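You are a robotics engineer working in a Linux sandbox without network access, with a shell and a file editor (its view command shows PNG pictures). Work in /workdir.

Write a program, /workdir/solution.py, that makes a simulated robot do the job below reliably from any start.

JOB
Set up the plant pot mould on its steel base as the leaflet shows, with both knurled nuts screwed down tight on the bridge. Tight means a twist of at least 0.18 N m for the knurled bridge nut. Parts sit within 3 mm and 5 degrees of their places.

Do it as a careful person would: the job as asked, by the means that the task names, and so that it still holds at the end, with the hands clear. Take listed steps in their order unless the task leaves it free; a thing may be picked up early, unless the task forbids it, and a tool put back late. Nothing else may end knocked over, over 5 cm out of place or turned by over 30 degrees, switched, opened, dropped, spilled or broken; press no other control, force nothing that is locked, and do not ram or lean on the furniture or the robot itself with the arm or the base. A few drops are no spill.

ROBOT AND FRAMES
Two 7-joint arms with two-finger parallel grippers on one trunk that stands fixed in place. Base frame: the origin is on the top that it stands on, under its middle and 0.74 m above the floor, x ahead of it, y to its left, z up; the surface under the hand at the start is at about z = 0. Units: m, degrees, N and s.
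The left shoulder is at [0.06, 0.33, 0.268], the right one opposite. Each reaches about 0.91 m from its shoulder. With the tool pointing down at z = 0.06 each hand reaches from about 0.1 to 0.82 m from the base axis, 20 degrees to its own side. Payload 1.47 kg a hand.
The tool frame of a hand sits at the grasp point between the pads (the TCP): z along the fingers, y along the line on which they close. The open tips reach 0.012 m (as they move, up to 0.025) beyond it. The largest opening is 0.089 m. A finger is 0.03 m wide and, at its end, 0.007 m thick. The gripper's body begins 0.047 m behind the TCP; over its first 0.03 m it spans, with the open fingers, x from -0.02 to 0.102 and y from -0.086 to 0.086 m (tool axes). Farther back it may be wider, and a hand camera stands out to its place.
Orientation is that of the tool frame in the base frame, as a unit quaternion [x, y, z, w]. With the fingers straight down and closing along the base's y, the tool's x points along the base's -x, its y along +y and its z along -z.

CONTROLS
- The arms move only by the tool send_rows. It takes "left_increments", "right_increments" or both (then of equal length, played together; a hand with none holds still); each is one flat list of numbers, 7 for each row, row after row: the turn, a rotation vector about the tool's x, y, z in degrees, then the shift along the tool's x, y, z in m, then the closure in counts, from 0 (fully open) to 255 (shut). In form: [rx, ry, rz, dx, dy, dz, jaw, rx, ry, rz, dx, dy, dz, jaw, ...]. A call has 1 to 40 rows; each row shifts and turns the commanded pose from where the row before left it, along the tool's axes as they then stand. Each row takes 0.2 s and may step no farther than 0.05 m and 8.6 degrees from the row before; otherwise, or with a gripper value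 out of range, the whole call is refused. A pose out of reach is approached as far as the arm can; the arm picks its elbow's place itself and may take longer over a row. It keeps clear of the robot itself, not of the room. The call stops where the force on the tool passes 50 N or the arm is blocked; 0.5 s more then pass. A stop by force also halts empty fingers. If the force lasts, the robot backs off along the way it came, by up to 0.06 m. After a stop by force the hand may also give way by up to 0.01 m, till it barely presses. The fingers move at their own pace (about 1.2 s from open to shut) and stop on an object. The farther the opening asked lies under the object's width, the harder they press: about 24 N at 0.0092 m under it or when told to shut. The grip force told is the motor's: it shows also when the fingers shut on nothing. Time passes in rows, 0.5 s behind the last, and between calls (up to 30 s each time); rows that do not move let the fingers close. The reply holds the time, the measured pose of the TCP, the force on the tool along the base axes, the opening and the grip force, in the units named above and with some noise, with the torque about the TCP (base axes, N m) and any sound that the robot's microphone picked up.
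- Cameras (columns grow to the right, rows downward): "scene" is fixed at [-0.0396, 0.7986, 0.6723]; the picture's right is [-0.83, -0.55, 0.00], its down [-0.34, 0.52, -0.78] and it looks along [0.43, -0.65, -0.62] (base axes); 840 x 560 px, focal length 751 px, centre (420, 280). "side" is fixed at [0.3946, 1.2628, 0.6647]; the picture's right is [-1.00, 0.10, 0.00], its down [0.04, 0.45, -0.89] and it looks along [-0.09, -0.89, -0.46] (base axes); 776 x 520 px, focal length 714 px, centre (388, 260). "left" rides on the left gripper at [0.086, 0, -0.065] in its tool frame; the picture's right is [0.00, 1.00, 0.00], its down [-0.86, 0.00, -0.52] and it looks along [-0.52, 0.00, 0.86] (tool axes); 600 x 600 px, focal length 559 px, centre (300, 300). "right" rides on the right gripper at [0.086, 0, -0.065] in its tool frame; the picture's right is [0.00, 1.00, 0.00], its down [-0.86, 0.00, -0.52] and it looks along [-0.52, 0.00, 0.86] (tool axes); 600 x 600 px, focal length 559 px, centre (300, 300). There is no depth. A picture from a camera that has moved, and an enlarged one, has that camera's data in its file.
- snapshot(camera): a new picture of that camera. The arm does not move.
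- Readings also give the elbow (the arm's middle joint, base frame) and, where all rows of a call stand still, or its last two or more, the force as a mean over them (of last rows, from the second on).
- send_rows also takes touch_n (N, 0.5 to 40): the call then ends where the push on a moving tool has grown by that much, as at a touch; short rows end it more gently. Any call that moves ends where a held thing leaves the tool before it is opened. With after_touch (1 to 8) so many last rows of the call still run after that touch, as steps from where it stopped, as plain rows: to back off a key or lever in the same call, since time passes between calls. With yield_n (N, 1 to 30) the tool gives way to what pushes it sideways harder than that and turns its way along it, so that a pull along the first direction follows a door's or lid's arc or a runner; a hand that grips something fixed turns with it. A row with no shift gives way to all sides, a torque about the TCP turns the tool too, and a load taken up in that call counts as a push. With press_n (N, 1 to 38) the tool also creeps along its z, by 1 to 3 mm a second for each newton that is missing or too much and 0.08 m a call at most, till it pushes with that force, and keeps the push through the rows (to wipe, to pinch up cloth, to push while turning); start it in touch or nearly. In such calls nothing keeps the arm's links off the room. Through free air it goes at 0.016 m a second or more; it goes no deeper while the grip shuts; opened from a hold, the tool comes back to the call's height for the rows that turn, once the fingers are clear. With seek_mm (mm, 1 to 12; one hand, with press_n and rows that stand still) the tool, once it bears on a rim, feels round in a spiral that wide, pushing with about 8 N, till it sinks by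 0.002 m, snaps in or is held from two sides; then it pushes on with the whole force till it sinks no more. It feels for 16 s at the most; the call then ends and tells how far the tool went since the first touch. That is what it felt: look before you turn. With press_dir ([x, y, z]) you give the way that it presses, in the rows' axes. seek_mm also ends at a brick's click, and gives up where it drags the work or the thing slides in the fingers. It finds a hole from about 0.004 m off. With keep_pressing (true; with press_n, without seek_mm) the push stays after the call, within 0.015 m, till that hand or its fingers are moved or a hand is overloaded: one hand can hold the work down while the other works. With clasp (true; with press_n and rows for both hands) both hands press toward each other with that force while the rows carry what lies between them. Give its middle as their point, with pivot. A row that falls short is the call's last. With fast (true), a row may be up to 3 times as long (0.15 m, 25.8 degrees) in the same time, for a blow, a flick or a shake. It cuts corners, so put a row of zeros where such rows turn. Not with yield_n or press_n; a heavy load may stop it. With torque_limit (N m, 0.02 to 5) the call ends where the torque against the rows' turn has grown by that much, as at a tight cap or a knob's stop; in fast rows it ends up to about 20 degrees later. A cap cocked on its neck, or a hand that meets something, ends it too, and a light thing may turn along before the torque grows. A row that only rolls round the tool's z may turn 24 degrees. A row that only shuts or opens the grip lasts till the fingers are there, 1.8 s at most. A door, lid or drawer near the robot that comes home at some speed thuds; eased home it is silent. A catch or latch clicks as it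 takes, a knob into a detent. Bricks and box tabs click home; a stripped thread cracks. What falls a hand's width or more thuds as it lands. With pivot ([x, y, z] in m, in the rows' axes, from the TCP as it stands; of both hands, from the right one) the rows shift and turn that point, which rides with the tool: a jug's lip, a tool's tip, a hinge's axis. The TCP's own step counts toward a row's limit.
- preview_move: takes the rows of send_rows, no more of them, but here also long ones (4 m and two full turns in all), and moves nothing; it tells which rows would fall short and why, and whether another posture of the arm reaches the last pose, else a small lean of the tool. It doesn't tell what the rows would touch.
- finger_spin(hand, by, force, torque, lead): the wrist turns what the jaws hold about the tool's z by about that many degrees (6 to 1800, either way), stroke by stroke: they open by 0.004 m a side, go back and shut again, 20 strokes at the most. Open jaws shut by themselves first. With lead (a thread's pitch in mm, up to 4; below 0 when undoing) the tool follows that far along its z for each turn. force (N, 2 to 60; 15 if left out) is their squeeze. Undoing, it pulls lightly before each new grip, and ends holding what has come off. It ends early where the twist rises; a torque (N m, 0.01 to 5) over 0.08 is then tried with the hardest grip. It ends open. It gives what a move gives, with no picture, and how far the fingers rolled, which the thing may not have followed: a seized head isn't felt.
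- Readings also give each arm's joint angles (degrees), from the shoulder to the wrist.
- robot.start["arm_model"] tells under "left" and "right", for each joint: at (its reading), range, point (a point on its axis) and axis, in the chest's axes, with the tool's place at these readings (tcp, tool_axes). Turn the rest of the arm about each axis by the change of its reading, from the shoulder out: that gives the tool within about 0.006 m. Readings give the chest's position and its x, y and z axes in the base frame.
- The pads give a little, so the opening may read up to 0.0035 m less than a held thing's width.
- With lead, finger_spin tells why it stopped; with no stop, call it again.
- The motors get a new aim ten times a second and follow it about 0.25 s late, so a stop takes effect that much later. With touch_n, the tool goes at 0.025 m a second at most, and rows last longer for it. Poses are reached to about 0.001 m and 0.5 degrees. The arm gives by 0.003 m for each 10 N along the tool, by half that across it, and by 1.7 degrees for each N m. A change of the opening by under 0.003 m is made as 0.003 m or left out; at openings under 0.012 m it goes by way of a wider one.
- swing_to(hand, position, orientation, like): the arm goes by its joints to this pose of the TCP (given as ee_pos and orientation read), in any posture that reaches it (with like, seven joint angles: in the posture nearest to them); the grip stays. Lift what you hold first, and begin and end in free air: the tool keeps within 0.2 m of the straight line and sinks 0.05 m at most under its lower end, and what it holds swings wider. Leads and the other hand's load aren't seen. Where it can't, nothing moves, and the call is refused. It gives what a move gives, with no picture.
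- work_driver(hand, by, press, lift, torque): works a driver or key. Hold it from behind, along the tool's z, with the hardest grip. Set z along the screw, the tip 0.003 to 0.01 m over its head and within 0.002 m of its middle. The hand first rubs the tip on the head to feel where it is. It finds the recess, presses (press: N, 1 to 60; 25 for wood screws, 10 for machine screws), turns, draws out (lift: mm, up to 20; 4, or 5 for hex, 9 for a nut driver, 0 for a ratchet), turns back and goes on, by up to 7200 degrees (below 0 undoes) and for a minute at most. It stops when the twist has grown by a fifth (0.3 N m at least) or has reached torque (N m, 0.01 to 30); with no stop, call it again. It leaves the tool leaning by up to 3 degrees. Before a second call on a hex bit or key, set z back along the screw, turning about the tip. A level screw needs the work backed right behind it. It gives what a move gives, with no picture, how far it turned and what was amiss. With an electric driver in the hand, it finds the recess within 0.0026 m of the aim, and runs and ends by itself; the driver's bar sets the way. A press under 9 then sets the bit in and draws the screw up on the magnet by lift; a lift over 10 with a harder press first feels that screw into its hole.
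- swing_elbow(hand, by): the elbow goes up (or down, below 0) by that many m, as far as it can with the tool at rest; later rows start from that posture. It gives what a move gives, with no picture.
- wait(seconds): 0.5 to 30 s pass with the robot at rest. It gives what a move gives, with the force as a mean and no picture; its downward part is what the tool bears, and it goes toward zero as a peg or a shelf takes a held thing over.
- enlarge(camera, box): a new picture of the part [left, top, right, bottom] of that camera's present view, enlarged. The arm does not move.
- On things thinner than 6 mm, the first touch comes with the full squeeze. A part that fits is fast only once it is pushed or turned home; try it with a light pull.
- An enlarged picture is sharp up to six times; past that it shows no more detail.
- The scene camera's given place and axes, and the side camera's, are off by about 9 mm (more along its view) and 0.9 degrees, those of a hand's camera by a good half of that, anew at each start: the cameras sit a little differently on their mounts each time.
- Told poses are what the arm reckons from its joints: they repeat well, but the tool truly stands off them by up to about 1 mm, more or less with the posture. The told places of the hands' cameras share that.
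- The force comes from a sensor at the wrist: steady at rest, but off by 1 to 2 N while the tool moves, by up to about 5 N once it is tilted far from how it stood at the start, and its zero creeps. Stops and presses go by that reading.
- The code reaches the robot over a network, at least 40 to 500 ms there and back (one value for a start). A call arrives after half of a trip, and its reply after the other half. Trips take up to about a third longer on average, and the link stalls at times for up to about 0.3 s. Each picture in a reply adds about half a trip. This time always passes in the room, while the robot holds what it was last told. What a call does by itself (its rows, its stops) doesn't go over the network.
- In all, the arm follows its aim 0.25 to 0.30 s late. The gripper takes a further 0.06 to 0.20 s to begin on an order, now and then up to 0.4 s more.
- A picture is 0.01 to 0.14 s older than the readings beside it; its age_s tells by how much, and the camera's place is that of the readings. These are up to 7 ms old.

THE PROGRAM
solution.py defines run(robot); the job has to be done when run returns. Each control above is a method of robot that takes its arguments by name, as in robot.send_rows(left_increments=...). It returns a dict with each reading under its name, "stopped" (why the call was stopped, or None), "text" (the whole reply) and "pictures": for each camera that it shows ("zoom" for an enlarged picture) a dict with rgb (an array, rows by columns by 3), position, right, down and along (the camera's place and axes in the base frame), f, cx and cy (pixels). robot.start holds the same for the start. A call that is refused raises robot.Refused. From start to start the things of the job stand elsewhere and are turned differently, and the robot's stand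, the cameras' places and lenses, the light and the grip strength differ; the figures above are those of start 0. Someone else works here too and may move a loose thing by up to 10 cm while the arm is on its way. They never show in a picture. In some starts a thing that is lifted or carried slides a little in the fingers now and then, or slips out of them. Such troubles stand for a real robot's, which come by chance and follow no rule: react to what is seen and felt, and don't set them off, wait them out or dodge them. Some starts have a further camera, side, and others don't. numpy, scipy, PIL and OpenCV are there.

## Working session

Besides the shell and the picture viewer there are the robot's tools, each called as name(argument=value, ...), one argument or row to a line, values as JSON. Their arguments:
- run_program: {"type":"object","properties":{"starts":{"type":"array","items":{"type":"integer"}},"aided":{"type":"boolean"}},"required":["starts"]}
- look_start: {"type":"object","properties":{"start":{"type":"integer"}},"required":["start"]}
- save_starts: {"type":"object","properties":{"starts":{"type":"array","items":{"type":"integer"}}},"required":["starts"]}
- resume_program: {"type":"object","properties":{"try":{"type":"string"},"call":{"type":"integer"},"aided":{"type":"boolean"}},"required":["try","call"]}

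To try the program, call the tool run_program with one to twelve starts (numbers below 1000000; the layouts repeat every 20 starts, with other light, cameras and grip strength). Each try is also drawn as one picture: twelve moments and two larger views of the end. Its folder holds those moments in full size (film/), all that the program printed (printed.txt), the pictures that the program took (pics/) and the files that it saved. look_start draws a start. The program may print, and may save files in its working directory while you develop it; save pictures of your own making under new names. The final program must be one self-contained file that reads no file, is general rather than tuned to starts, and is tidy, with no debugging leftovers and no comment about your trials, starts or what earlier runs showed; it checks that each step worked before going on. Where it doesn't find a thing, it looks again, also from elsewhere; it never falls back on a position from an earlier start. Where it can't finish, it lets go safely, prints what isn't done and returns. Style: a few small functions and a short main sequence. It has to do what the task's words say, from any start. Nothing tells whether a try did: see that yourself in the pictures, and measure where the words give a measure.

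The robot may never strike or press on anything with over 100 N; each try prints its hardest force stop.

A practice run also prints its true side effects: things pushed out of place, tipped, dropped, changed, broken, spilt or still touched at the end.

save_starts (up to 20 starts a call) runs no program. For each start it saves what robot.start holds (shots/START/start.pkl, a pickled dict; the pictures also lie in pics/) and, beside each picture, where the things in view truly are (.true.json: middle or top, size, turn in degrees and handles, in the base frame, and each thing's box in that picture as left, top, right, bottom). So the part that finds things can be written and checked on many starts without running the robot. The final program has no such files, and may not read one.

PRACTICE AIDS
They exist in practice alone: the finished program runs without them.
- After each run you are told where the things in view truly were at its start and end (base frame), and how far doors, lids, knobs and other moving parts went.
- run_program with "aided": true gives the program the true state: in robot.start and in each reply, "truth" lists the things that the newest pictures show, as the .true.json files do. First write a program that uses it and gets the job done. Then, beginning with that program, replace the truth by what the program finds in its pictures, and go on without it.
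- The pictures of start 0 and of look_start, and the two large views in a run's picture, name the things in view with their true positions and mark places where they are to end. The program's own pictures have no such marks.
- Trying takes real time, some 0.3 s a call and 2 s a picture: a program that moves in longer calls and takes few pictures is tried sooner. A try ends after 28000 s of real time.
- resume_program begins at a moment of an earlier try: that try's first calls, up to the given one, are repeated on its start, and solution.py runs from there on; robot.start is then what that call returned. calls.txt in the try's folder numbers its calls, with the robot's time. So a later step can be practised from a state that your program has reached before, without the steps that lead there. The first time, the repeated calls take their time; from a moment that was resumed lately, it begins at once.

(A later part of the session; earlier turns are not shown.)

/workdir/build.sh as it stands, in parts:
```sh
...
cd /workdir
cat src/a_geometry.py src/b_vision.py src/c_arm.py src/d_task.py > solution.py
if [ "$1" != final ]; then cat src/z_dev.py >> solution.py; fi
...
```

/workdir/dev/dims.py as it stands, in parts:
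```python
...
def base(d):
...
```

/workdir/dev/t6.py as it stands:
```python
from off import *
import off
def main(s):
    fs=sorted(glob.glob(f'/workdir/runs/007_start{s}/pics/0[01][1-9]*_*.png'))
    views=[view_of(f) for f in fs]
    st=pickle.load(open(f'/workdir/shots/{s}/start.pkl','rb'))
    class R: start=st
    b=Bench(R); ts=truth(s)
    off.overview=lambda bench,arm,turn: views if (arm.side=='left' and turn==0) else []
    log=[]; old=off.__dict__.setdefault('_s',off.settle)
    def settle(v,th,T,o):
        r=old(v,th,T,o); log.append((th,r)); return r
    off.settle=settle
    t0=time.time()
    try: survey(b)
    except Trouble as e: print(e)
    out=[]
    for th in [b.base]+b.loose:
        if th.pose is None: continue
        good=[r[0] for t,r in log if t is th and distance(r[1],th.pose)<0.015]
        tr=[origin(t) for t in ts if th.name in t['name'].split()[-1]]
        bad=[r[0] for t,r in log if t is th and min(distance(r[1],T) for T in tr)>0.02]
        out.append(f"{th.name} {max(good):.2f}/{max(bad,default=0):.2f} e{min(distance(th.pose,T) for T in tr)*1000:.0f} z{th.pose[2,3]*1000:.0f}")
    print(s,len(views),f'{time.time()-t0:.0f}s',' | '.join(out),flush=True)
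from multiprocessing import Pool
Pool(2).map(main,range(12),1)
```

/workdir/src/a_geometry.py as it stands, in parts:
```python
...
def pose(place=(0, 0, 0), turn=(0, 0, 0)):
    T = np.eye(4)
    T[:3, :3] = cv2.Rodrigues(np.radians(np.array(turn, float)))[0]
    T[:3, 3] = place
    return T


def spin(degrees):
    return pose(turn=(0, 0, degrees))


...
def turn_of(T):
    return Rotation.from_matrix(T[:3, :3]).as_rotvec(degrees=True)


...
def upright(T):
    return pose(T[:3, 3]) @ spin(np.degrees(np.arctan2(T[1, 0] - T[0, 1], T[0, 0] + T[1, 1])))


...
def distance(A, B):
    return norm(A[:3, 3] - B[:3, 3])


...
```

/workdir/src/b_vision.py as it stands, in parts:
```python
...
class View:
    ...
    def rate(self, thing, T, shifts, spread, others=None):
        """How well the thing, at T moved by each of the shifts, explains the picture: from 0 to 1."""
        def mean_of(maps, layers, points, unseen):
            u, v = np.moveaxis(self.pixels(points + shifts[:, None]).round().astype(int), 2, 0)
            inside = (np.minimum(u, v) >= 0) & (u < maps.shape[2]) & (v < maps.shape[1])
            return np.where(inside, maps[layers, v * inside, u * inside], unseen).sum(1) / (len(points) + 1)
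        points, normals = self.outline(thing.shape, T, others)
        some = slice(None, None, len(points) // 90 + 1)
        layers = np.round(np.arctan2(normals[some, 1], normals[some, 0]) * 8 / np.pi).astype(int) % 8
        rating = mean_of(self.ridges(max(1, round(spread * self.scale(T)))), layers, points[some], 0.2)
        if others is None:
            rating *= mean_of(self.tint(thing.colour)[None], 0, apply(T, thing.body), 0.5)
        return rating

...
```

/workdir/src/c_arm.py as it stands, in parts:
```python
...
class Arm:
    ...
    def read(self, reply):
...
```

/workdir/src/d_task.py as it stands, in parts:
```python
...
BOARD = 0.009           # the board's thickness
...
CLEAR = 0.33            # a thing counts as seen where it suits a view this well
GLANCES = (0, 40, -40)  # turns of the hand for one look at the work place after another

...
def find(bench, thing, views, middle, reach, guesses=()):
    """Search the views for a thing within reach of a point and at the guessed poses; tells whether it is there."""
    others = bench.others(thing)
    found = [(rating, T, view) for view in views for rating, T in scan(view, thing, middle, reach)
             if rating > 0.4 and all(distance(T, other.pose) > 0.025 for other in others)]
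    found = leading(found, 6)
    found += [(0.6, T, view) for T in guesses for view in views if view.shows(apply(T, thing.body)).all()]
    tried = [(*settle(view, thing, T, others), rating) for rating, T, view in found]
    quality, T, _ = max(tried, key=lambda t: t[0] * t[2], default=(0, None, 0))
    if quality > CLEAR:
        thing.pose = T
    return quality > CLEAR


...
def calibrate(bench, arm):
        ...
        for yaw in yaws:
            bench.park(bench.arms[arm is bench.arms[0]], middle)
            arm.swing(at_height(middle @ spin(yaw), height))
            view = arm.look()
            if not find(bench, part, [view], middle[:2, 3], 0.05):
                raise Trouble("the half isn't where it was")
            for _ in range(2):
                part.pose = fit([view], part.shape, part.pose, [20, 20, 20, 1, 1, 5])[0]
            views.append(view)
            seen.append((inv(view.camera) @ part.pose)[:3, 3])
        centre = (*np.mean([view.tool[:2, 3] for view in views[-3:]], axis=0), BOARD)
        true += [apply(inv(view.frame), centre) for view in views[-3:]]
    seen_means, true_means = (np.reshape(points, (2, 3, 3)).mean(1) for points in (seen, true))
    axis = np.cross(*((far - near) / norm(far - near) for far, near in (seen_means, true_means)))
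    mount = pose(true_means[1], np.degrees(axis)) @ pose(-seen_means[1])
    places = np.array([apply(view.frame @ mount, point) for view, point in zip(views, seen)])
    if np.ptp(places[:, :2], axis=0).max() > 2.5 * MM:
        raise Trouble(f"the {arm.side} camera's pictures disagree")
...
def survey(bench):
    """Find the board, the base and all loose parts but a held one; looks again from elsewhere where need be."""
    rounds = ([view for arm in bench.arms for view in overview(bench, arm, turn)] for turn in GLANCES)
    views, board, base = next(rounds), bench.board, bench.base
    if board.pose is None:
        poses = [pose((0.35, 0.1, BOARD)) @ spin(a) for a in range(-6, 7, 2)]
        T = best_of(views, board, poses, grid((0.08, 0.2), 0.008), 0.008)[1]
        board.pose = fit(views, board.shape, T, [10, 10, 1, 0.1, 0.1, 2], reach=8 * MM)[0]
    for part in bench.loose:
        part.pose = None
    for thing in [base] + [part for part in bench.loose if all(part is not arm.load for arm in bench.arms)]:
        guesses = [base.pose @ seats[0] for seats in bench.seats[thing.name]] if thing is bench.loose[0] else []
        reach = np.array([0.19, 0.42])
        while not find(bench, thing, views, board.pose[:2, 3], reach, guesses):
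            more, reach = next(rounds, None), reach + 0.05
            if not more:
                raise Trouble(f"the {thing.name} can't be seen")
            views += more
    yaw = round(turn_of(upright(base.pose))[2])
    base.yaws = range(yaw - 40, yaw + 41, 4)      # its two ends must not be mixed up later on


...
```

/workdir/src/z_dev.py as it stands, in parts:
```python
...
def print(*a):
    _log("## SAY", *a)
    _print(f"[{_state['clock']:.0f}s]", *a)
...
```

```bash
cd /workdir && python3 - <<'EOF'
def sub(s,a,b,n=1):
    assert s.count(a)>=1,(a,s.count(a)); return s.replace(a,b)
s=open('src/b_vision.py').read()
s=sub(s,'''        if others is None:
            rating *=''','''        if others is None and thing.colour != "any":
            rating *=''')
open('src/b_vision.py','w').write(s)
s=open('src/d_task.py').read()
s=sub(s,"all(distance(T, other.pose) > 0.025 for other in others)","all(distance(T, other.pose) > 0.027 for other in others)")
s=sub(s,'''        reach = np.array([0.19, 0.42])
        while not find(bench, thing, views, board.pose[:2, 3], reach, guesses):
            more, reach = next(rounds, None), reach + 0.05
''','''        while not find(bench, thing, views, *WORK_PLACE, guesses):
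            more = next(rounds, None)
''')
s=sub(s,'''GLANCES = (0, 40, -40) ''','''WORK_PLACE = np.array([(0.34, 0.1), (0.2, 0.5)])      # its middle, and how far it extends either way
GLANCES = (0, 40, -40) ''')
s=sub(s,'''    yaw = round(turn_of(upright(base.pose))[2])
    base.yaws = range(yaw - 40, yaw + 41, 4)      # its two ends must not be mixed up later on
''','''    base.keep_way_round()
''')
s=sub(s,'''[:30]
''','''[:30]

    def keep_way_round(self):
        """From now on, don't look for it with its two ends swapped."""
        yaw = round(turn_of(upright(self.pose))[2])
        self.yaws = range(yaw - 40, yaw + 41, self.yaws.step)
''')
s=sub(s,'''            views.append(view)
''','''            part.keep_way_round()
            views.append(view)
''')
s=sub(s,"poses = [pose((0.35, 0.1, BOARD)) @ spin(a)","poses = [pose((*WORK_PLACE[0], BOARD)) @ spin(a)")
open('src/d_task.py','w').write(s)
s=open('dev/t6.py').read()
s=s.replace("print(s,len(views),","print(s,'board',((b.board.pose[:2,3]-[t['centre'][:2] for t in ts if 'board' in t['name']][0])*1000).round(),")
open('dev/t6.py','w').write(s)
EOF
./build.sh; cd dev; python3 t6.py; python3 t11.py
```

```text
1122 solution.py
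0 board [-0. -1.] 29s base 0.70/0.13 e3 z9 | half 0.76/0.17 e4 z9 | half 0.75/0.29 e2 z9 | collar 0.51/0.00 e12 z0 | core 0.68/0.24 e2 z9 | bridge 0.56/0.05 e4 z19 | nut 0.70/0.00 e2 z9 | nut 0.65/0.00 e3 z9
1 board [ 0. -2.] 30s base 0.65/0.11 e9 z9 | half 0.94/0.31 e4 z9 | half 0.80/0.35 e7 z9 | collar 0.67/0.00 e12 z0 | core 0.67/0.14 e7 z9 | bridge 0.50/0.00 e8 z19 | nut 0.70/0.00 e7 z9 | nut 0.62/0.00 e6 z9
2 board [ 0. -8.] 29s base 0.62/0.00 e12 z9 | half 0.76/0.25 e8 z9 | half 0.55/0.27 e6 z9 | collar 0.42/0.00 e8 z9 | core 0.58/0.00 e6 z9 | bridge 0.67/0.11 e11 z9 | nut 0.55/0.00 e5 z9 | nut 0.53/0.00 e4 z9
3 board [ 6. -1.] 29s base 0.73/0.21 e7 z9 | half 0.90/0.28 e9 z9 | half 0.84/0.28 e4 z9 | collar 0.67/0.00 e8 z9 | core 0.82/0.00 e3 z9 | bridge 0.49/0.00 e8 z19 | nut 0.76/0.00 e3 z9 | nut 0.63/0.00 e3 z9
4 board [0. 2.] 29s base 0.45/0.12 e2 z9 | half 0.56/0.27 e6 z9 | half 0.38/0.32 e3 z9 | collar 0.62/0.00 e9 z-0 | core 0.59/0.11 e5 z9 | bridge 0.71/0.03 e10 z9 | nut 0.62/0.00 e5 z9 | nut 0.61/0.00 e8 z9
5 board [1. 2.] 30s base 0.76/0.12 e6 z8 | half 0.96/0.01 e6 z9 | half 0.69/0.29 e16 z9 | collar 0.61/0.00 e5 z8 | core 0.65/0.00 e14 z9 | bridge 0.62/0.44 e6 z19 | nut 0.74/0.00 e8 z9 | nut 0.64/0.00 e15 z9
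6 board [1. 3.] 27s base 0.63/0.12 e4 z9 | half 0.85/0.33 e4 z9 | half 0.64/0.29 e4 z9 | collar 0.68/0.00 e4 z9 | core 0.68/0.08 e3 z9 | bridge 0.67/0.00 e5 z19 | nut 0.50/0.00 e4 z9 | nut 0.50/0.00 e3 z9
7 board [ 2. -3.] 29s base 0.60/0.00 e5 z9 | half 0.73/0.29 e6 z9 | half 0.48/0.33 e5 z9 | collar 0.73/0.00 e9 z0 | core 0.54/0.27 e6 z9 | bridge 0.64/0.00 e1 z19 | nut 0.63/0.00 e2 z9 | nut 0.42/0.00 e5 z9
8 board [-6. -7.] 29s base 0.80/0.16 e10 z9 | half 0.85/0.29 e8 z9 | half 0.72/0.29 e9 z9 | collar 0.54/0.00 e7 z9 | core 0.82/0.18 e8 z9 | bridge 0.70/0.06 e8 z19 | nut 0.74/0.00 e9 z9 | nut 0.76/0.00 e8 z9
9 board [1. 1.] 28s base 0.78/0.17 e9 z9 | half 0.79/0.28 e8 z9 | half 0.77/0.28 e9 z0 | collar 0.69/0.00 e7 z9 | core 0.58/0.21 e4 z9 | bridge 0.78/0.00 e10 z9 | nut 0.74/0.00 e7 z9 | nut 0.43/0.00 e2 z9
10 board [-7. -2.] 31s base 0.65/0.00 e8 z9 | half 0.91/0.32 e6 z9 | half 0.50/0.20 e4 z9 | collar 0.66/0.00 e7 z9 | core 0.59/0.00 e8 z9 | bridge 0.74/0.14 e6 z19 | nut 0.54/0.00 e9 z9 | nut 0.58/0.00 e8 z9
11 board [ 5. -9.] 30s base 0.69/0.18 e10 z9 | half 0.93/0.30 e11 z10 | half 0.80/0.30 e8 z9 | collar 0.60/0.00 e9 z9 | core 0.75/0.23 e7 z9 | bridge 0.65/0.06 e10 z19 | nut 0.70/0.00 e7 z9 | nut 0.57/0.00 e7 z9
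015_start4 1 left [-3.72 -1.92 -9.79 -0.7   0.23  0.14] [0.44, 0.67, 0.52, 0.49, 0.75, 0.87, 0.84] bad 0.55 5s
015_start4 8 left [-3.57 -2.17 -9.74 -0.79  0.23  0.14] [0.38, 0.71, 0.51, 0.48, 0.54, 0.88, 0.85] bad 0.55 5s
015_start16 1 left [-2.45 -3.01 -0.59  0.8  -0.27 -0.16] [0.49, 0.76, 0.77, 0.66, 0.49, 0.7, 0.82] bad 0.56 5s
015_start16 8 left [-2.82 -3.14 -0.46  0.78 -0.21 -0.13] [0.47, 0.8, 0.77, 0.67, 0.63, 0.7, 0.82] bad 0.58 5s
015_start16 15 right [ 4.91  1.13 -6.86  0.23  0.36  0.22] [0.65, 0.39, 0.52, 0.53, 0.78, 0.76, 0.84] bad 0.24 6s
015_start9 1 left [ 4.28 -2.32 -0.88  0.41  0.01  0.  ] [0.67, 0.78, 0.8, 0.73, 0.74, 0.83, 0.85] bad 0.55 6s
015_start18 8 right [-5.68 -1.95 -7.74 -0.24 -0.32 -0.19] [0.38, 0.54, 0.57, 0.47, 0.78, 0.76, 0.91] bad 0.26 6s
015_start18 1 left [-2.85 -5.95 -1.51  0.09 -0.   -0.  ] [0.76, 0.84, 0.84, 0.72, 0.77, 0.79, 0.87] bad 0.62 6s
```

run_program(
  starts=[18,9,4,16],
)

```text
start 18: the program ran to its end; ended at 919 s after 333 calls; force stops 0; side effects: none; picture: runs/016_start18/film.png
truly, at the start (base frame, m): steel mould base middle [0.179, 0.242, 0.061], turned 91.0 degrees; silicone mould half middle [0.279, 0.306, 0.037], turned -70.0 degrees; silicone mould half middle [0.279, -0.074, 0.037], turned 75.0 degrees; clamping collar middle [0.449, 0.367, 0.017], turned -64.0 degrees; pot core middle [0.329, -0.185, 0.05], turned -142.0 degrees; core bridge middle [0.429, 0.116, 0.025], turned -90.0 degrees; knurled bridge nut middle [0.378, -0.027, 0.016], turned 126.0 degrees; knurled bridge nut middle [0.333, 0.026, 0.016], turned 178.0 degrees; pot mould work board middle [0.339, 0.116, 0.01], turned -90.0 degrees; pot mould leaflet middle [0.637, 0.08, 0.133], turned -90.0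 degrees
truly, at the end (base frame, m): steel mould base middle [0.235, 0.148, 0.062], turned 91.0 degrees; silicone mould half middle [0.254, 0.148, 0.047], turned -89.0 degrees; silicone mould half middle [0.218, 0.148, 0.045], turned 90.0 degrees; clamping collar middle [0.235, 0.148, 0.06], turned -89.0 degrees; pot core middle [0.234, 0.148, 0.071], turned -110.0 degrees; core bridge middle [0.234, 0.148, 0.102], turned -89.0 degrees; knurled bridge nut middle [0.233, 0.223, 0.115], turned 163.0 degrees; knurled bridge nut middle [0.235, 0.073, 0.115], turned -172.0 degrees
insert failed bridge (0, 0)
insert failed bridge (0, 0)
insert failed bridge (1.5, 0)
[919s] The mould is set up.

start 9: the program ran to its end; ended at 1045 s after 349 calls; force stops 0; side effects: none; picture: runs/016_start9/film.png
truly, at the start (base frame, m): steel mould base middle [0.18, 0.165, 0.061], turned 4.0 degrees; silicone mould half middle [0.279, 0.306, 0.037], turned -70.0 degrees; silicone mould half middle [0.279, -0.074, 0.037], turned 75.0 degrees; clamping collar middle [0.428, 0.405, 0.017], turned -173.0 degrees; pot core middle [0.375, -0.246, 0.05], turned -125.0 degrees; core bridge middle [0.429, 0.116, 0.025], turned -90.0 degrees; knurled bridge nut middle [0.35, 0.04, 0.016], turned 69.0 degrees; knurled bridge nut middle [0.466, -0.185, 0.016], turned -135.0 degrees; pot mould work board middle [0.339, 0.116, 0.01], turned -90.0 degrees; pot mould leaflet middle [0.634, 0.126, 0.133], turned -89.0 degrees
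truly, at the end (base frame, m): steel mould base middle [0.224, 0.122, 0.062], turned 21.0 degrees; silicone mould half middle [0.231, 0.106, 0.046], turned -159.0 degrees; silicone mould half middle [0.218, 0.139, 0.046], turned 21.0 degrees; clamping collar middle [0.224, 0.122, 0.06], turned -159.0 degrees; pot core middle [0.224, 0.122, 0.071], turned -73.0 degrees; core bridge middle [0.224, 0.122, 0.102], turned 21.0 degrees; knurled bridge nut middle [0.153, 0.095, 0.114], turned 101.0 degrees; knurled bridge nut middle [0.293, 0.15, 0.117], turned -106.0 degrees
[316s] Looking again: the half isn't in the fingers.
insert failed bridge (0, 0)
[1045s] The mould is set up.

start 4: the program ran to its end; ended at 1156 s after 403 calls; force stops 0; side effects: none; picture: runs/016_start4/film.png
truly, at the start (base frame, m): steel mould base middle [0.189, 0.138, 0.063], turned -80.0 degrees; silicone mould half middle [0.279, 0.306, 0.037], turned -70.0 degrees; silicone mould half middle [0.279, -0.074, 0.037], turned 75.0 degrees; clamping collar middle [0.46, 0.41, 0.017], turned 161.0 degrees; pot core middle [0.431, -0.19, 0.05], turned 102.0 degrees; core bridge middle [0.429, 0.116, 0.025], turned -90.0 degrees; knurled bridge nut middle [0.472, -0.101, 0.016], turned 38.0 degrees; knurled bridge nut middle [0.314, -0.242, 0.016], turned -136.0 degrees; pot mould work board middle [0.339, 0.116, 0.01], turned -90.0 degrees; pot mould leaflet middle [0.624, 0.116, 0.133], turned -90.0 degrees
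truly, at the end (base frame, m): steel mould base middle [0.22, 0.122, 0.063], turned -87.0 degrees; silicone mould half middle [0.238, 0.123, 0.047], turned -87.0 degrees; silicone mould half middle [0.202, 0.121, 0.047], turned 93.0 degrees; clamping collar middle [0.22, 0.123, 0.061], turned 93.0 degrees; pot core middle [0.22, 0.122, 0.072], turned 135.0 degrees; core bridge middle [0.22, 0.123, 0.103], turned -87.0 degrees; knurled bridge nut middle [0.216, 0.197, 0.116], turned 74.0 degrees; knurled bridge nut middle [0.224, 0.047, 0.116], turned -92.0 degrees
[336s] Looking again: the collar isn't where it was.
insert failed collar (0, 0)
insert failed collar (0, 0)
insert failed collar (1.5, 0)
insert failed collar (-1.5, 0)
[821s] Looking again: the base isn't where it was.
[1156s] The mould is set up.

start 16: the program ran to its end; ended at 781 s after 283 calls; force stops 0; side effects: none; picture: runs/016_start16/film.png
truly, at the start (base frame, m): steel mould base middle [0.266, 0.172, 0.063], turned 166.0 degrees; silicone mould half middle [0.279, 0.306, 0.037], turned -70.0 degrees; silicone mould half middle [0.279, -0.074, 0.037], turned 75.0 degrees; clamping collar middle [0.358, 0.427, 0.017], turned 140.0 degrees; pot core middle [0.39, -0.215, 0.05], turned -79.0 degrees; core bridge middle [0.429, 0.116, 0.025], turned -90.0 degrees; knurled bridge nut middle [0.475, -0.038, 0.016], turned 9.0 degrees; knurled bridge nut middle [0.329, -0.181, 0.016], turned 126.0 degrees; pot mould work board middle [0.339, 0.116, 0.01], turned -90.0 degrees; pot mould leaflet middle [0.629, 0.113, 0.133], turned -88.0 degrees
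truly, at the end (base frame, m): steel mould base middle [0.266, 0.172, 0.063], turned 166.0 degrees; silicone mould half middle [0.261, 0.155, 0.047], turned 166.0 degrees; silicone mould half middle [0.27, 0.19, 0.047], turned -14.0 degrees; clamping collar middle [0.265, 0.172, 0.061], turned 166.0 degrees; pot core middle [0.266, 0.172, 0.072], turned -34.0 degrees; core bridge middle [0.267, 0.172, 0.103], turned -15.0 degrees; knurled bridge nut middle [0.339, 0.153, 0.116], turned 4.0 degrees; knurled bridge nut middle [0.193, 0.19, 0.116], turned -172.0 degrees
insert failed collar (0, 0)
[780s] The mould is set up.
```

```bash
cd /workdir && for s in 18 9 4 16; do echo "== $s"; grep -E "## (in|SAY|mount)" runs/016_start$s/log.txt | cut -c1-120; done; sed -n '/## take collar/,/## take core/p' runs/016_start4/log.txt | grep -v -E "fit v|view " | cut -c1-175 | head -48
```

```text
== 18
[41s 38r] ## mount left [-2.74 -5.81 -1.4   0.11 -0.02 -0.01]
[84s 92r] ## mount right [-5.66 -1.99 -7.72 -0.24 -0.32 -0.19]
[264s 472r] ## in half True (0, 0) [ 0.   0.3 -1.2  0.2 -0.1  0.2]
[318s 599r] ## in half True (0, 0) [ 0.2 -0.6 -0.8  0.  -0.1 -0.1]
[370s 698r] ## in collar True (0, 0) [-0.4  0.3 -1.  -0.1  0.2  0.2]
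[425s 810r] ## in core True (0, 0) [ 0.8  0.2 -1.3  0.1 -0.2  0.1]
[474s 912r] ## in bridge False (0, 0) [ 0.7  0.5 15.7  0.1 -0.4 -0.2]
[487s 947r] ## in bridge False (0, 0) [ 0.5  0.7 15.1 -0.  -0.3 -0.1]
[499s 982r] ## in bridge False (1.5, 0) [ 1.8  0.9 17.   0.1 -0.1 -0.1]
[513s 1024r] ## in bridge True (-1.5, 0) [ 0.3  0.4 -0.5  0.  -0.2 -0.1]
[563s 1126r] ## in nut True (0, 0) [ 0.7 -0.4  4.6 -0.2 -0.2  0.2]
[754s 1394r] ## in nut True (0, 0) [ 0.5 -0.1  5.4 -0.1 -0.  -0.1]
[919s 1534r] ## SAY The mould is set up.
== 9
[44s 38r] ## mount left [ 4.54 -2.15 -0.77  0.46 -0.02 -0.02]
[94s 104r] ## mount right [-0.38  2.83 -7.39 -0.61 -0.09 -0.05]
[276s 471r] ## in half True (0, 0) [-0.5  0.4 -0.7  0.1  0.  -0.3]
[316s 548r] ## SAY Looking again: the half isn't in the fingers.
[413s 750r] ## in half True (0, 0) [ 0.5 -0.  -0.8 -0.1 -0.1 -0.1]
[465s 852r] ## in collar True (0, 0) [ 0.3 -0.7 -0.7 -0.  -0.1 -0.2]
[523s 968r] ## in core True (0, 0) [ 0.4  0.3 -0.8 -0.1 -0.1 -0.1]
[572s 1063r] ## in bridge False (0, 0) [-0.3 -0.  15.2  0.3 -0.1 -0.1]
[587s 1102r] ## in bridge True (0, 0) [ 0.2  0.5 -0.7  0.1 -0.5  0.1]
[645s 1219r] ## in nut True (0, 0) [ 0.6  0.2  5.  -0.   0.  -0. ]
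[869s 1465r] ## in nut True (0, 0) [-0.3 -0.4  5.   0.1  0.2 -0.2]
[1045s 1625r] ## SAY The mould is set up.
== 4
[40s 35r] ## mount left [-3.39 -1.75 -9.73 -0.69  0.19  0.11]
[82s 82r] ## mount right [ 2.63  1.54 -7.33  0.06  0.31  0.19]
[256s 455r] ## in half True (0, 0) [ 0.2  0.2 -0.4 -0.  -0.1  0.2]
[310s 570r] ## in half True (0, 0) [ 0.2 -0.3 -0.4  0.   0.2  0.2]
[336s 613r] ## SAY Looking again: the collar isn't where it was.
[426s 767r] ## in collar False (0, 0) [-0.1 -0.8 19.3 -0.  -0.1 -0.3]
[439s 800r] ## in collar False (0, 0) [ 0.  -0.7 18.8  0.1 -0.  -0.1]
[453s 835r] ## in collar False (1.5, 0) [ 1.3 -0.9 19.7 -0.1  0.   0.1]
[467s 868r] ## in collar False (-1.5, 0) [-1.1 -0.6 19.  -0.1 -0.1 -0.1]
[482s 903r] ## in collar True (0, 1.5) [ 0.3  0.5  0.1 -0.1 -0.  -0.1]
[540s 1007r] ## in core True (0, 0) [ 0.7  0.7 -0.7  0.2 -0.4  0.2]
[588s 1107r] ## in bridge True (0, 0) [ 0.1 -0.4  0.2 -0.   0.2  0.1]
[640s 1213r] ## in nut True (0, 0) [ 0.5 -0.2  5.7 -0.1  0.   0. ]
[821s 1415r] ## SAY Looking again: the base isn't where it was.
[936s 1510r] ## in nut True (0, 0) [ 1.   0.3  6.8 -0.1  0.1 -0. ]
[1156s 1731r] ## SAY The mould is set up.
== 16
[37s 35r] ## mount left [-2.36 -2.99 -0.41  0.82 -0.28 -0.17]
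[78s 80r] ## mount right [ 4.47  1.39 -6.91  0.28  0.43  0.26]
[170s 289r] ## in half True (0, 0) [-0.1  0.2 -0.7  0.1  0.   0.1]
[215s 393r] ## in half True (0, 0) [ 0.4  0.1 -0.7  0.1  0.   0.1]
[258s 481r] ## in collar False (0, 0) [-1.1  0.3 18.4  0.   0.1  0. ]
[272s 518r] ## in collar True (0, 0) [-0.2  0.5 -0.3  0.1  0.2  0. ]
[323s 624r] ## in core True (0, 0) [ 0.2 -0.1 -0.9  0.  -0.1 -0.1]
[368s 722r] ## in bridge True (0, 0) [-1.2 -0.2  0.2 -0.   0.3 -0.1]
[419s 833r] ## in nut True (0, 0) [ 0.9  0.1  6.4  0.4  0.5 -0.2]
[606s 1283r] ## in nut True (0, 0) [ 0.3 -0.1  7.3 -0.1 -0.1 -0. ]
[780s 1448r] ## SAY The mould is set up.
[405s 723r] ## take collar left
[407s 727r]   left at [365.8 420.3  26. ] yaw 159.9 tilt [-0.02 -0.11] F [ 0.2  0.1 -0.2] gap 81.9 J [-16, -2, 0, 160, 0, 22, -37] 
[409s 733r]   left at [365.2 420.2 162.3] yaw 159.9 tilt [0. 0.] F [-0.2 -0.3 -1.1] gap 81.9 J [-16, -25, -1, 152, 0, 53, -36] 
[412s 739r]   left at [335.9 241.  162.5] yaw 126.6 tilt [0.05 0.1 ] F [-0.8  0.1 -0.7] gap 81.9 J [5, -32, 13, 157, 8, 55, -42] 
[414s 745r]   left at [221.3 121.7 162.3] yaw 93.1 tilt [0.07 0.41] F [-0.6  0.6 -0.6] gap 81.9 J [28, -42, 24, 161, 18, 60, -50] 
[416s 747r]   left at [221.2 122.2 162.3] yaw 93.2 tilt [-0.01  0.32] F [ 0.1  0.2 -0.5] gap 81.9 J [28, -42, 24, 161, 18, 60, -50] 
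[416s 749r] #  hold v45 collar [-0.2  0.1 -0.3 -0.   0.2 -0. ] in tool [-0.1 -0.1 -0.3 -0.  -0.2 -0. ]
[416s 749r]    settle v45 base q 0.68 [220.3 122.6   9.2] yaw 93.4 tilt [0.21 0.31] by [ 0.6 -0.9  0.2 -0.2 -0.1  0.2]
[420s 755r]   left at [221.5 122.6 100.2] yaw 93.2 tilt [-0.01  0.32] F [-0.5 -0.2 -0.4] gap 81.9 J [28, -33, 27, 167, 21, 45, -50] 
[421s 757r]   left at [221.6 122.5 100.4] yaw 93.2 tilt [-0.01  0.32] F [-0.5  0.  -0.6] gap 81.9 J [28, -33, 27, 167, 21, 45, -50] 
[421s 758r] #  hold v46 collar [-0.2  0.1 -0.3 -0.1  0.2 -0.1] in tool [-0.1 -0.1 -0.3 -0.1 -0.2 -0.1]
[421s 759r]    settle v46 base q 0.49 [220.7 122.5   8.8] yaw 93.4 tilt [0.09 0.06] by [-0.2 -0.4 -0.4 -0.2  0.1  0. ]
[423s 762r]   left at [221.4 122.7  97.7] yaw 93.2 tilt [0.07 0.25] F [-0.3  0.6 -1.1] gap 81.9 J [28, -32, 27, 167, 21, 44, -50] 
[426s 767r]   left at [221.5 122.2  89.4] yaw 93.1 tilt [0. 0.] F [-0.5  0.1  0.5] gap 81.9 J [28, -30, 28, 168, 21, 42, -50] ["stopped in row 7 (left hand): the force on the 
[426s 767r] #  seat error collar [-0.1 -0.8 19.3 -0.  -0.1 -0.3]
[426s 767r] ## in collar False (0, 0) [-0.1 -0.8 19.3 -0.  -0.1 -0.3]
[427s 771r]   left at [221.5 123.2 163. ] yaw 93.2 tilt [0. 0.] F [-0.5  0.2 -0.4] gap 81.9 J [29, -42, 23, 161, 18, 60, -50] 
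[428s 774r]   left at [221.8 122.2 162.4] yaw 93.1 tilt [0. 0.] F [-0.2 -0.1 -1. ] gap 81.9 J [29, -42, 23, 161, 18, 60, -50] 
[430s 776r]   left at [221.8 122.2 162.4] yaw 93.1 tilt [0. 0.] F [-0.3 -0.1 -0.8] gap 81.9 J [29, -42, 23, 161, 18, 60, -50] 
[430s 777r] #  hold v47 collar [-0.1  0.1 -0.3 -0.1  0.1 -0.2] in tool [-0.1 -0.1 -0.3 -0.1 -0.1 -0.2]
[430s 778r]    settle v47 base q 0.72 [220.5 122.8   9.1] yaw 93.4 tilt [0.3  0.05] by [ 0.3  0.2  0.4 -0.  -0.2 -0.1]
[434s 787r]   left at [221.  122.9 100.7] yaw 93.1 tilt [0. 0.] F [ 0.  -0.1 -0.9] gap 81.9 J [29, -33, 26, 167, 20, 45, -49] 
[435s 789r]   left at [221.  123.  100.8] yaw 93.1 tilt [0. 0.] F [-0.4 -0.2 -0.3] gap 81.9 J [29, -33, 26, 167, 20, 45, -49] 
[435s 791r] #  hold v48 collar [-0.2  0.1 -0.3 -0.1  0.1 -0.2] in tool [-0.1 -0.1 -0.3 -0.1 -0.1 -0.2]
[435s 791r]    settle v48 base q 0.54 [220.5 123.    8.9] yaw 93.4 tilt [0.41 0.12] by [ 0.2 -0.  -0.2  0.1 -0.1  0. ]
[437s 795r]   left at [221.2 122.8  98.5] yaw 93.1 tilt [0.4  0.25] F [-0.4 -0.4 -0.8] gap 81.9 J [29, -32, 27, 167, 20, 44, -49] 
[439s 800r]   left at [221.3 122.4  89. ] yaw 93.1 tilt [0.32 0.17] F [-0.9  0.1  0.5] gap 81.9 J [29, -30, 27, 168, 20, 42, -49] ["stopped in row 7 (left hand): the force on 
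[439s 800r] #  seat error collar [ 0.  -0.7 18.8  0.1 -0.  -0.1]
[439s 800r] ## in collar False (0, 0) [ 0.  -0.7 18.8  0.1 -0.  -0.1]
[441s 805r]   left at [221.1 122.3 162.9] yaw 93.1 tilt [0.4  0.25] F [-0.1 -0.4 -0.5] gap 81.9 J [29, -41, 23, 161, 17, 60, -49] 
[442s 807r]   left at [221.  122.3 162.6] yaw 93.1 tilt [0.4  0.09] F [-0.2 -0.5 -0.7] gap 81.9 J [29, -41, 23, 161, 17, 60, -49] 
[443s 810r]   left at [221.  122.3 162.7] yaw 93.1 tilt [0.4  0.09] F [-0.2 -0.4 -0.6] gap 81.9 J [29, -41, 23, 161, 17, 60, -49] 
[443s 811r] #  hold v49 collar [-0.1  0.  -0.3 -0.1  0.2 -0.2] in tool [-0.1 -0.1 -0.3 -0.1 -0.2 -0.2]
[443s 811r]    settle v49 base q 0.70 [220.5 123.1   9. ] yaw 93.4 tilt [0.43 0.06] by [ 0.1 -0.   0.1 -0.1 -0.  -0. ]
[448s 820r]   left at [221.1 123.2 100.1] yaw 93.2 tilt [ 0.33 -0.31] F [-0.4  0.3 -0.5] gap 81.9 J [30, -33, 26, 167, 19, 44, -48] 
[449s 823r]   left at [221.2 123.1 100.4] yaw 93.1 tilt [ 0.25 -0.4 ] F [-0.3  0.  -0.7] gap 81.9 J [30, -33, 26, 167, 19, 44, -48] 
[449s 824r] #  hold v50 collar [-0.2  0.1 -0.3 -0.1  0.1 -0.2] in tool [-0.1 -0.1 -0.3 -0.1 -0.1 -0.2]
[449s 825r]    settle v50 base q 0.65 [220.6 123.2   9. ] yaw 93.4 tilt [0.55 0.12] by [ 0.1 -0.1  0.   0.1 -0.1 -0. ]
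[451s 828r]   left at [221.2 124.3  98.2] yaw 93.1 tilt [ 0.74 -0.22] F [-0.5  0.1 -0.4] gap 81.9 J [30, -32, 26, 167, 19, 44, -48] 
[453s 835r]   left at [221.5 123.6  90. ] yaw 93.2 tilt [ 0.41 -0.07] F [ 0.  -1.3  0. ] gap 81.9 J [30, -30, 26, 168, 19, 42, -48] ["stopped in row 7 (left hand): the force o
[453s 835r] #  seat error collar [ 1.3 -0.9 19.7 -0.1  0.   0.1]
[453s 835r] ## in collar False (1.5, 0) [ 1.3 -0.9 19.7 -0.1  0.   0.1]
[455s 839r]   left at [221.2 124.3 163. ] yaw 93.2 tilt [ 0.57 -0.06] F [-0.5 -0.3 -1. ] gap 81.9 J [30, -42, 22, 161, 16, 60, -48] 
[456s 842r]   left at [221.3 121.9 162.4] yaw 93.1 tilt [ 0.49 -0.15] F [-0.6 -0.3 -0.3] gap 81.9 J [30, -41, 22, 161, 16, 60, -48] 
[457s 844r]   left at [221.3 122.  162.3] yaw 93.1 tilt [ 0.57 -0.07] F [-0.5 -0.3 -0.3] gap 81.9 J [30, -41, 22, 161, 16, 60, -48] 
[457s 845r] #  hold v51 collar [-0.1  0.1 -0.3 -0.1  0.1 -0.2] in tool [-0.1 -0.1 -0.3 -0.1 -0.1 -0.2]
[457s 846r]    settle v51 base q 0.73 [220.7 123.2   8.8] yaw 93.3 tilt [0.44 0.07] by [-0.  -0.  -0.2 -0.   0.1 -0. ]
[461s 854r]   left at [220.7 122.8 100.3] yaw 93.1 tilt [ 0.57 -0.07] F [-0.2 -0.1 -0.6] gap 81.9 J [30, -32, 25, 167, 18, 44, -48] 
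```

```bash
cd /workdir && sed -n 150,175p runs/016_start4/calls.txt | cut -c1-260; grep -h -o "\[\"stopped.*" runs/016_start4/log.txt | sort | uniq -c | sort -rn | head -4 | cut -c1-400;  sed -n '/## take bridge/,/## take nut/p' runs/016_start18/log.txt | grep -v -E "fit v|view " | cut -c1-135 | head -75
```

```text
150 325.5 s wait
151 325.7 s snapshot
152 335.3 s send_rows
153 336.5 s wait
154 336.7 s snapshot
155 340.2 s send_rows
156 341.5 s swing_to
157 342.8 s wait
158 343.0 s snapshot
159 345.5 s swing_to
160 346.8 s wait
161 347.0 s snapshot
162 350.0 s swing_to
163 352.2 s swing_to
164 354.4 s send_rows
165 355.6 s wait
166 355.8 s snapshot
167 357.7 s swing_to
168 358.9 s wait
169 359.2 s snapshot
170 386.3 s swing_to
171 388.8 s swing_to
172 389.8 s send_rows
173 391.0 s wait
174 391.2 s snapshot
175 400.8 s send_rows
      4 ["stopped in row 7 (left hand): the force on the tool changed by as much as was asked; the commanded pose now lies on the row's line, as far along as the tool got"]
      3 ["stopped in row 5 (right hand): the force on the tool changed by as much as was asked; the commanded pose now lies on the row's line, as far along as the tool got"]
      1 ["stopped in row 9 (right hand): the force on the tool changed by as much as was asked; the commanded pose now lies on the row's line, as far along as the tool got"]
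      1 ["stopped in row 8 (right hand): the force on the tool changed by as much as was asked; the commanded pose now lies on the row's line, as far along as the tool got"]
[453s 859r] ## take bridge right
[455s 863r]   right at [464.2  75.   45.1] yaw -88.9 tilt [0.16 0.  ] F [ 0.1 -0.5  0.4] gap 24.0 J [44, 33, 1, 104, 0, 44, -46] 
[457s 872r]   left at [509.5 331.4 330. ] yaw -179.9 tilt [0.23 0.  ] F [ 1.   0.1 -0.3] gap 88.7 J [-1, -6, 1, 107, 0, 79, 0] 
[459s 878r]   right at [463.8  74.9 170.6] yaw -88.9 tilt [0.16 0.  ] F [ 0.3 -0.4 -0.7] gap 24.0 J [46, 22, -1, 98, 0, 60, -46] 
[462s 882r]   right at [331.2 131.9 171.5] yaw -88.9 tilt [-0.32 -0.65] F [ 0.3 -0.5 -0.5] gap 24.0 J [55, 16, 5, 107, -2, 58, -30] 
[464s 887r]   right at [195.8 148.6 169.1] yaw -89.0 tilt [-0.31 -1.62] F [ 0.3 -0.6 -0.3] gap 24.0 J [64, 9, 12, 116, -4, 55, -13] 
[465s 890r]   right at [196.1 148.9 170. ] yaw -89.0 tilt [-0.31 -1.62] F [ 0.1 -0.7 -0.4] gap 24.0 J [64, 9, 12, 116, -4, 55, -14] 
[465s 892r] #  hold v50 bridge [ 0.6 -0.1  2.8 -0.  -0.   0. ] in tool [-0.6 -0.1  2.7  0.  -0.   0. ]
[465s 892r]    settle v50 base q 0.53 [236.5 147.7   8.8] yaw 91.0 tilt [-0.2  -1.78] by [-0.1  0.1  0.1 -0.  -0.1  0. ]
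[468s 897r]   right at [232.2 150.  152.9] yaw -89.0 tilt [-0.31 -1.62] F [ 0.1 -0.6 -0.5] gap 24.0 J [61, 12, 10, 115, -5, 53, -17] 
[470s 899r]   right at [232.  149.9 152.8] yaw -89.0 tilt [-0.31 -1.62] F [ 0.1 -0.6 -0.6] gap 24.0 J [61, 12, 10, 115, -5, 53, -17] 
[470s 901r] #  hold v51 bridge [ 0.6 -0.1  2.7 -0.  -0.   0. ] in tool [-0.6 -0.1  2.7  0.  -0.   0. ]
[470s 901r]    settle v51 base q 0.50 [236.6 147.9   8.9] yaw 91.1 tilt [-0.3  -1.68] by [ 0.2 -0.   0.   0.1  0.1  0.1]
[472s 905r]   right at [231.9 149.8 150.3] yaw -89.2 tilt [-0.23 -1.54] F [ 0.1 -0.9 -0.4] gap 24.0 J [61, 12, 10, 115, -5, 52, -17] 
[474s 912r]   right at [232.3 149.6 140.7] yaw -89.0 tilt [ 0.18 -1.62] F [ 0.2 -1.6  0. ] gap 24.0 J [61, 13, 10, 116, -5, 50, -17] ["
[474s 912r] #  seat error bridge [ 0.7  0.5 15.7  0.1 -0.4 -0.2]
[474s 912r] ## in bridge False (0, 0) [ 0.7  0.5 15.7  0.1 -0.4 -0.2]
[475s 916r]   right at [231.9 150.4 174.2] yaw -89.0 tilt [-0.23 -1.7 ] F [ 0.4 -0.6 -0.5] gap 24.0 J [61, 11, 11, 113, -4, 56, -17] 
[476s 919r]   right at [196.3 150.  172. ] yaw -89.0 tilt [-0.23 -1.7 ] F [ 0.4 -0.9 -0.4] gap 24.0 J [63, 9, 13, 116, -4, 55, -13] 
[478s 922r]   right at [196.6 150.  172. ] yaw -89.0 tilt [-0.23 -1.7 ] F [ 0.2 -0.8 -0.5] gap 24.0 J [63, 9, 12, 116, -4, 55, -13] 
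[478s 923r] #  hold v52 bridge [ 0.6 -0.1  2.7 -0.  -0.1 -0. ] in tool [-0.6 -0.1  2.7  0.  -0.1 -0. ]
[478s 924r]    settle v52 base q 0.51 [236.5 147.8   8.9] yaw 91.1 tilt [-0.24 -1.73] by [-0.1  0.1  0.  -0.1 -0.1 -0. ]
[481s 932r]   right at [231.8 149.7 152.2] yaw -89.0 tilt [-0.23 -1.7 ] F [ 0.3 -0.6 -0.4] gap 24.0 J [60, 12, 11, 115, -5, 53, -17] 
[482s 935r]   right at [231.6 149.9 152.4] yaw -89.0 tilt [-0.23 -1.7 ] F [ 0.1 -0.7 -0.2] gap 24.0 J [60, 12, 11, 115, -5, 53, -17] 
[482s 936r] #  hold v53 bridge [ 0.6 -0.1  2.7 -0.  -0.1 -0. ] in tool [-0.6 -0.1  2.7  0.  -0.1 -0. ]
[482s 937r]    settle v53 base q 0.51 [236.6 147.9   8.9] yaw 91.2 tilt [-0.28 -1.67] by [ 0.1 -0.   0.   0.1  0.   0.1]
[484s 941r]   right at [231.7 150.2 149.6] yaw -89.0 tilt [-0.23 -1.7 ] F [ 0.3 -0.7 -0.2] gap 24.0 J [60, 12, 11, 115, -5, 52, -17] 
[487s 947r]   right at [232.1 149.4 140.1] yaw -89.0 tilt [ 0.1 -1.7] F [ 0.4 -1.5 -0.5] gap 24.0 J [60, 13, 11, 116, -5, 50, -16] ["st
[487s 947r] #  seat error bridge [ 0.5  0.7 15.1 -0.  -0.3 -0.1]
[487s 947r] ## in bridge False (0, 0) [ 0.5  0.7 15.1 -0.  -0.3 -0.1]
[488s 951r]   right at [232.2 150.1 175.2] yaw -89.0 tilt [-0.07 -1.7 ] F [ 0.3 -0.8 -0.4] gap 24.0 J [60, 10, 12, 113, -4, 56, -17] 
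[489s 955r]   right at [196.2 149.3 172.8] yaw -89.0 tilt [-0.07 -1.7 ] F [ 0.4 -0.6 -0.3] gap 24.0 J [62, 9, 14, 116, -4, 55, -13] 
[490s 957r]   right at [196.3 149.5 172.7] yaw -89.0 tilt [-0.07 -1.7 ] F [ 0.2 -0.6 -0.4] gap 24.0 J [62, 9, 14, 116, -4, 55, -13] 
[490s 959r] #  hold v54 bridge [ 0.6 -0.1  2.7 -0.  -0.1 -0.1] in tool [-0.6 -0.1  2.7  0.  -0.1 -0.1]
[490s 959r]    settle v54 base q 0.49 [236.5 147.7   8.9] yaw 91.1 tilt [-0.21 -1.71] by [-0.1  0.1 -0.  -0.  -0.1 -0. ]
[494s 967r]   right at [232.3 149.6 152.7] yaw -89.0 tilt [-0.07 -1.54] F [ 0.2 -0.5 -0.3] gap 24.0 J [59, 12, 12, 115, -5, 53, -17] 
[495s 970r]   right at [231.9 149.6 152.8] yaw -89.0 tilt [-0.07 -1.54] F [ 0.1 -0.7 -0.4] gap 24.0 J [59, 12, 12, 115, -5, 53, -17] 
[495s 971r] #  hold v55 bridge [ 0.6 -0.   2.7 -0.  -0.1 -0.1] in tool [-0.6 -0.   2.7  0.  -0.1 -0.1]
[495s 972r]    settle v55 base q 0.49 [236.6 147.9   8.8] yaw 91.1 tilt [-0.27 -1.65] by [ 0.2 -0.1 -0.1  0.1  0.1  0. ]
[497s 976r]   right at [231.7 152.2 150.2] yaw -89.0 tilt [-0.07 -1.54] F [ 0.3 -0.8 -0.5] gap 24.0 J [60, 13, 12, 115, -5, 52, -16] 
[499s 982r]   right at [231.9 150.8 141.9] yaw -89.0 tilt [-0.07 -1.54] F [ 0.1 -2.2  0.3] gap 24.0 J [59, 13, 12, 116, -6, 51, -16] ["
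[499s 982r] #  seat error bridge [ 1.8  0.9 17.   0.1 -0.1 -0.1]
[499s 982r] ## in bridge False (1.5, 0) [ 1.8  0.9 17.   0.1 -0.1 -0.1]
[500s 986r]   right at [232.1 151.4 174.1] yaw -89.0 tilt [-0.07 -1.54] F [ 0.1 -0.8  0. ] gap 24.0 J [59, 11, 13, 113, -5, 56, -17] 
[501s 989r]   right at [196.5 149.4 172.3] yaw -89.0 tilt [-0.07 -1.7 ] F [ 0.6 -0.8 -0.3] gap 24.0 J [61, 9, 14, 116, -5, 55, -13] 
[502s 992r]   right at [196.6 149.5 172.2] yaw -89.0 tilt [-0.07 -1.54] F [ 0.2 -0.7 -0.4] gap 24.0 J [61, 9, 14, 116, -5, 55, -13] 
[502s 994r] #  hold v56 bridge [ 0.6 -0.   2.7 -0.  -0.1 -0.1] in tool [-0.6 -0.   2.7  0.  -0.1 -0.1]
[502s 994r]    settle v56 base q 0.52 [236.5 147.8   8.9] yaw 91.1 tilt [-0.21 -1.71] by [-0.1  0.   0.1 -0.1 -0.1 -0.1]
[506s 1003r]   right at [231.5 149.5 152.5] yaw -89.0 tilt [-0.07 -1.54] F [ 0.2 -0.8 -0.4] gap 24.0 J [59, 12, 13, 115, -5, 52, -16] 
[507s 1006r]   right at [231.6 149.4 152.2] yaw -89.0 tilt [-0.07 -1.54] F [ 0.3 -0.9 -0.4] gap 24.0 J [59, 12, 13, 115, -5, 52, -16] 
[507s 1007r] #  hold v57 bridge [ 0.6 -0.   2.7 -0.  -0.1 -0.1] in tool [-0.6 -0.   2.7  0.  -0.1 -0.1]
[507s 1008r]    settle v57 base q 0.53 [236.5 148.    8.9] yaw 91.1 tilt [-0.27 -1.64] by [ 0.1 -0.  -0.   0.1  0.1  0.1]
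[509s 1011r]   right at [231.9 148.4 150. ] yaw -89.0 tilt [-0.07 -1.7 ] F [ 0.3 -0.8 -0.5] gap 24.0 J [59, 12, 13, 116, -5, 52, -16] 
[513s 1024r]   right at [232.8 149.3 124.5] yaw -89.0 tilt [ 0.01 -1.62] F [ 0.3 -0.9  0.6] gap 24.0 J [58, 15, 13, 117, -6, 48, -16] [
[513s 1024r] #  seat error bridge [ 0.3  0.4 -0.5  0.  -0.2 -0.1]
[513s 1024r] ## in bridge True (-1.5, 0) [ 0.3  0.4 -0.5  0.  -0.2 -0.1]
[515s 1027r]   right at [232.8 148.4 124.4] yaw -89.0 tilt [ 0.1 -1.7] F [ 0.3 -0.4  0.3] gap 37.5 J [58, 14, 13, 117, -6, 48, -16] 
[517s 1030r]   right at [232.7 148.3 164.4] yaw -89.0 tilt [ 0.1 -1.7] F [ 0.3 -0.8  0.3] gap 37.5 J [58, 11, 14, 115, -5, 54, -17] 
[518s 1031r]   right at [232.8 148.3 164.2] yaw -89.0 tilt [ 0.1 -1.7] F [ 0.3 -0.9  0.2] gap 37.5 J [58, 11, 14, 115, -5, 54, -17] 
[518s 1033r]    settle v58 base q 0.53 [236.5 147.8   9. ] yaw 91.1 tilt [-0.29 -1.72] by [-0.1  0.   0.1 -0.1  0.   0. ]
[518s 1033r]    settle v58 bridge q 0.56 [232.9 148.5  96.8] yaw 91.1 tilt [-0.05 -1.67] by [-0.2  0.7  0.4 -0.  -0.   0. ]
[518s 1033r] #  seat error bridge [ 0.3  1.  -0.1  0.1 -0.2 -0.1]
[521s 1039r]   left at [361.6 544.3 329.7] yaw -145.0 tilt [-0.26 -0.32] F [ 0.4 -0.3 -0.1] gap 88.7 J [-34, -21, -1, 121, 0, 80, 0] 
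[523s 1041r]   right at [232.6 148.  270.3] yaw -89.0 tilt [ 0.1 -1.7] F [ 0.5 -0.8  0.3] gap 37.5 J [57, 6, 14, 104, -3, 70, -18] 
[525s 1045r]   right at [369.7 -15.4 269.9] yaw -119.9 tilt [-0.2  -0.11] F [ 0.3 -0.7  0.3] gap 37.5 J [43, -7, 3, 117, 0, 69, -15] 
[527s 1047r]   right at [370.8 -17.7 269.8] yaw -120.0 tilt [-0.2  -0.11] F [ 0.3 -0.7  0.2] gap 42.5 J [43, -7, 2, 118, 0, 69, -15] 
[528s 1049r]   right at [370.7 -17.5 269.9] yaw -119.9 tilt [-0.2  -0.11] F [ 0.5 -0.8  0.2] gap 42.5 J [43, -7, 2, 118, 0, 69, -15] 
[528s 1051r]    settle v59 nut q 0.54 [370.8 -17.8   9.1] yaw -0.0 tilt [-0.    0.03] by [ 0.  -0.4  0.1  0.  -0.  -0. ]
[538s 1064r]   right at [370.5 -17.4  57.5] yaw -119.9 tilt [-0.1  -0.06] F [ 0.4 -0.8  0. ] gap 42.5 J [42, 11, 4, 135, -2, 34, -14] 
[539s 1065r]   right at [370.4 -17.4  57.6] yaw -119.9 tilt [-0.1  -0.06] F [ 0.5 -0.8  0.1] gap 42.5 J [42, 11, 4, 135, -2, 34, -14] 
[539s 1067r]    settle v60 nut q 0.72 [370.8 -17.7   9.1] yaw -0.0 tilt [-0.01  0.03] by [ 0.   0.1 -0.1 -0.   0.  -0. ]
[542s 1070r]   right at [370.5 -17.3  35.6] yaw -119.9 tilt [-0.1  -0.06] F [ 0.4 -0.7  0.1] gap 42.5 J [42, 15, 4, 135, -2, 30, -13] 
[542s 1070r] ## take nut right
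```

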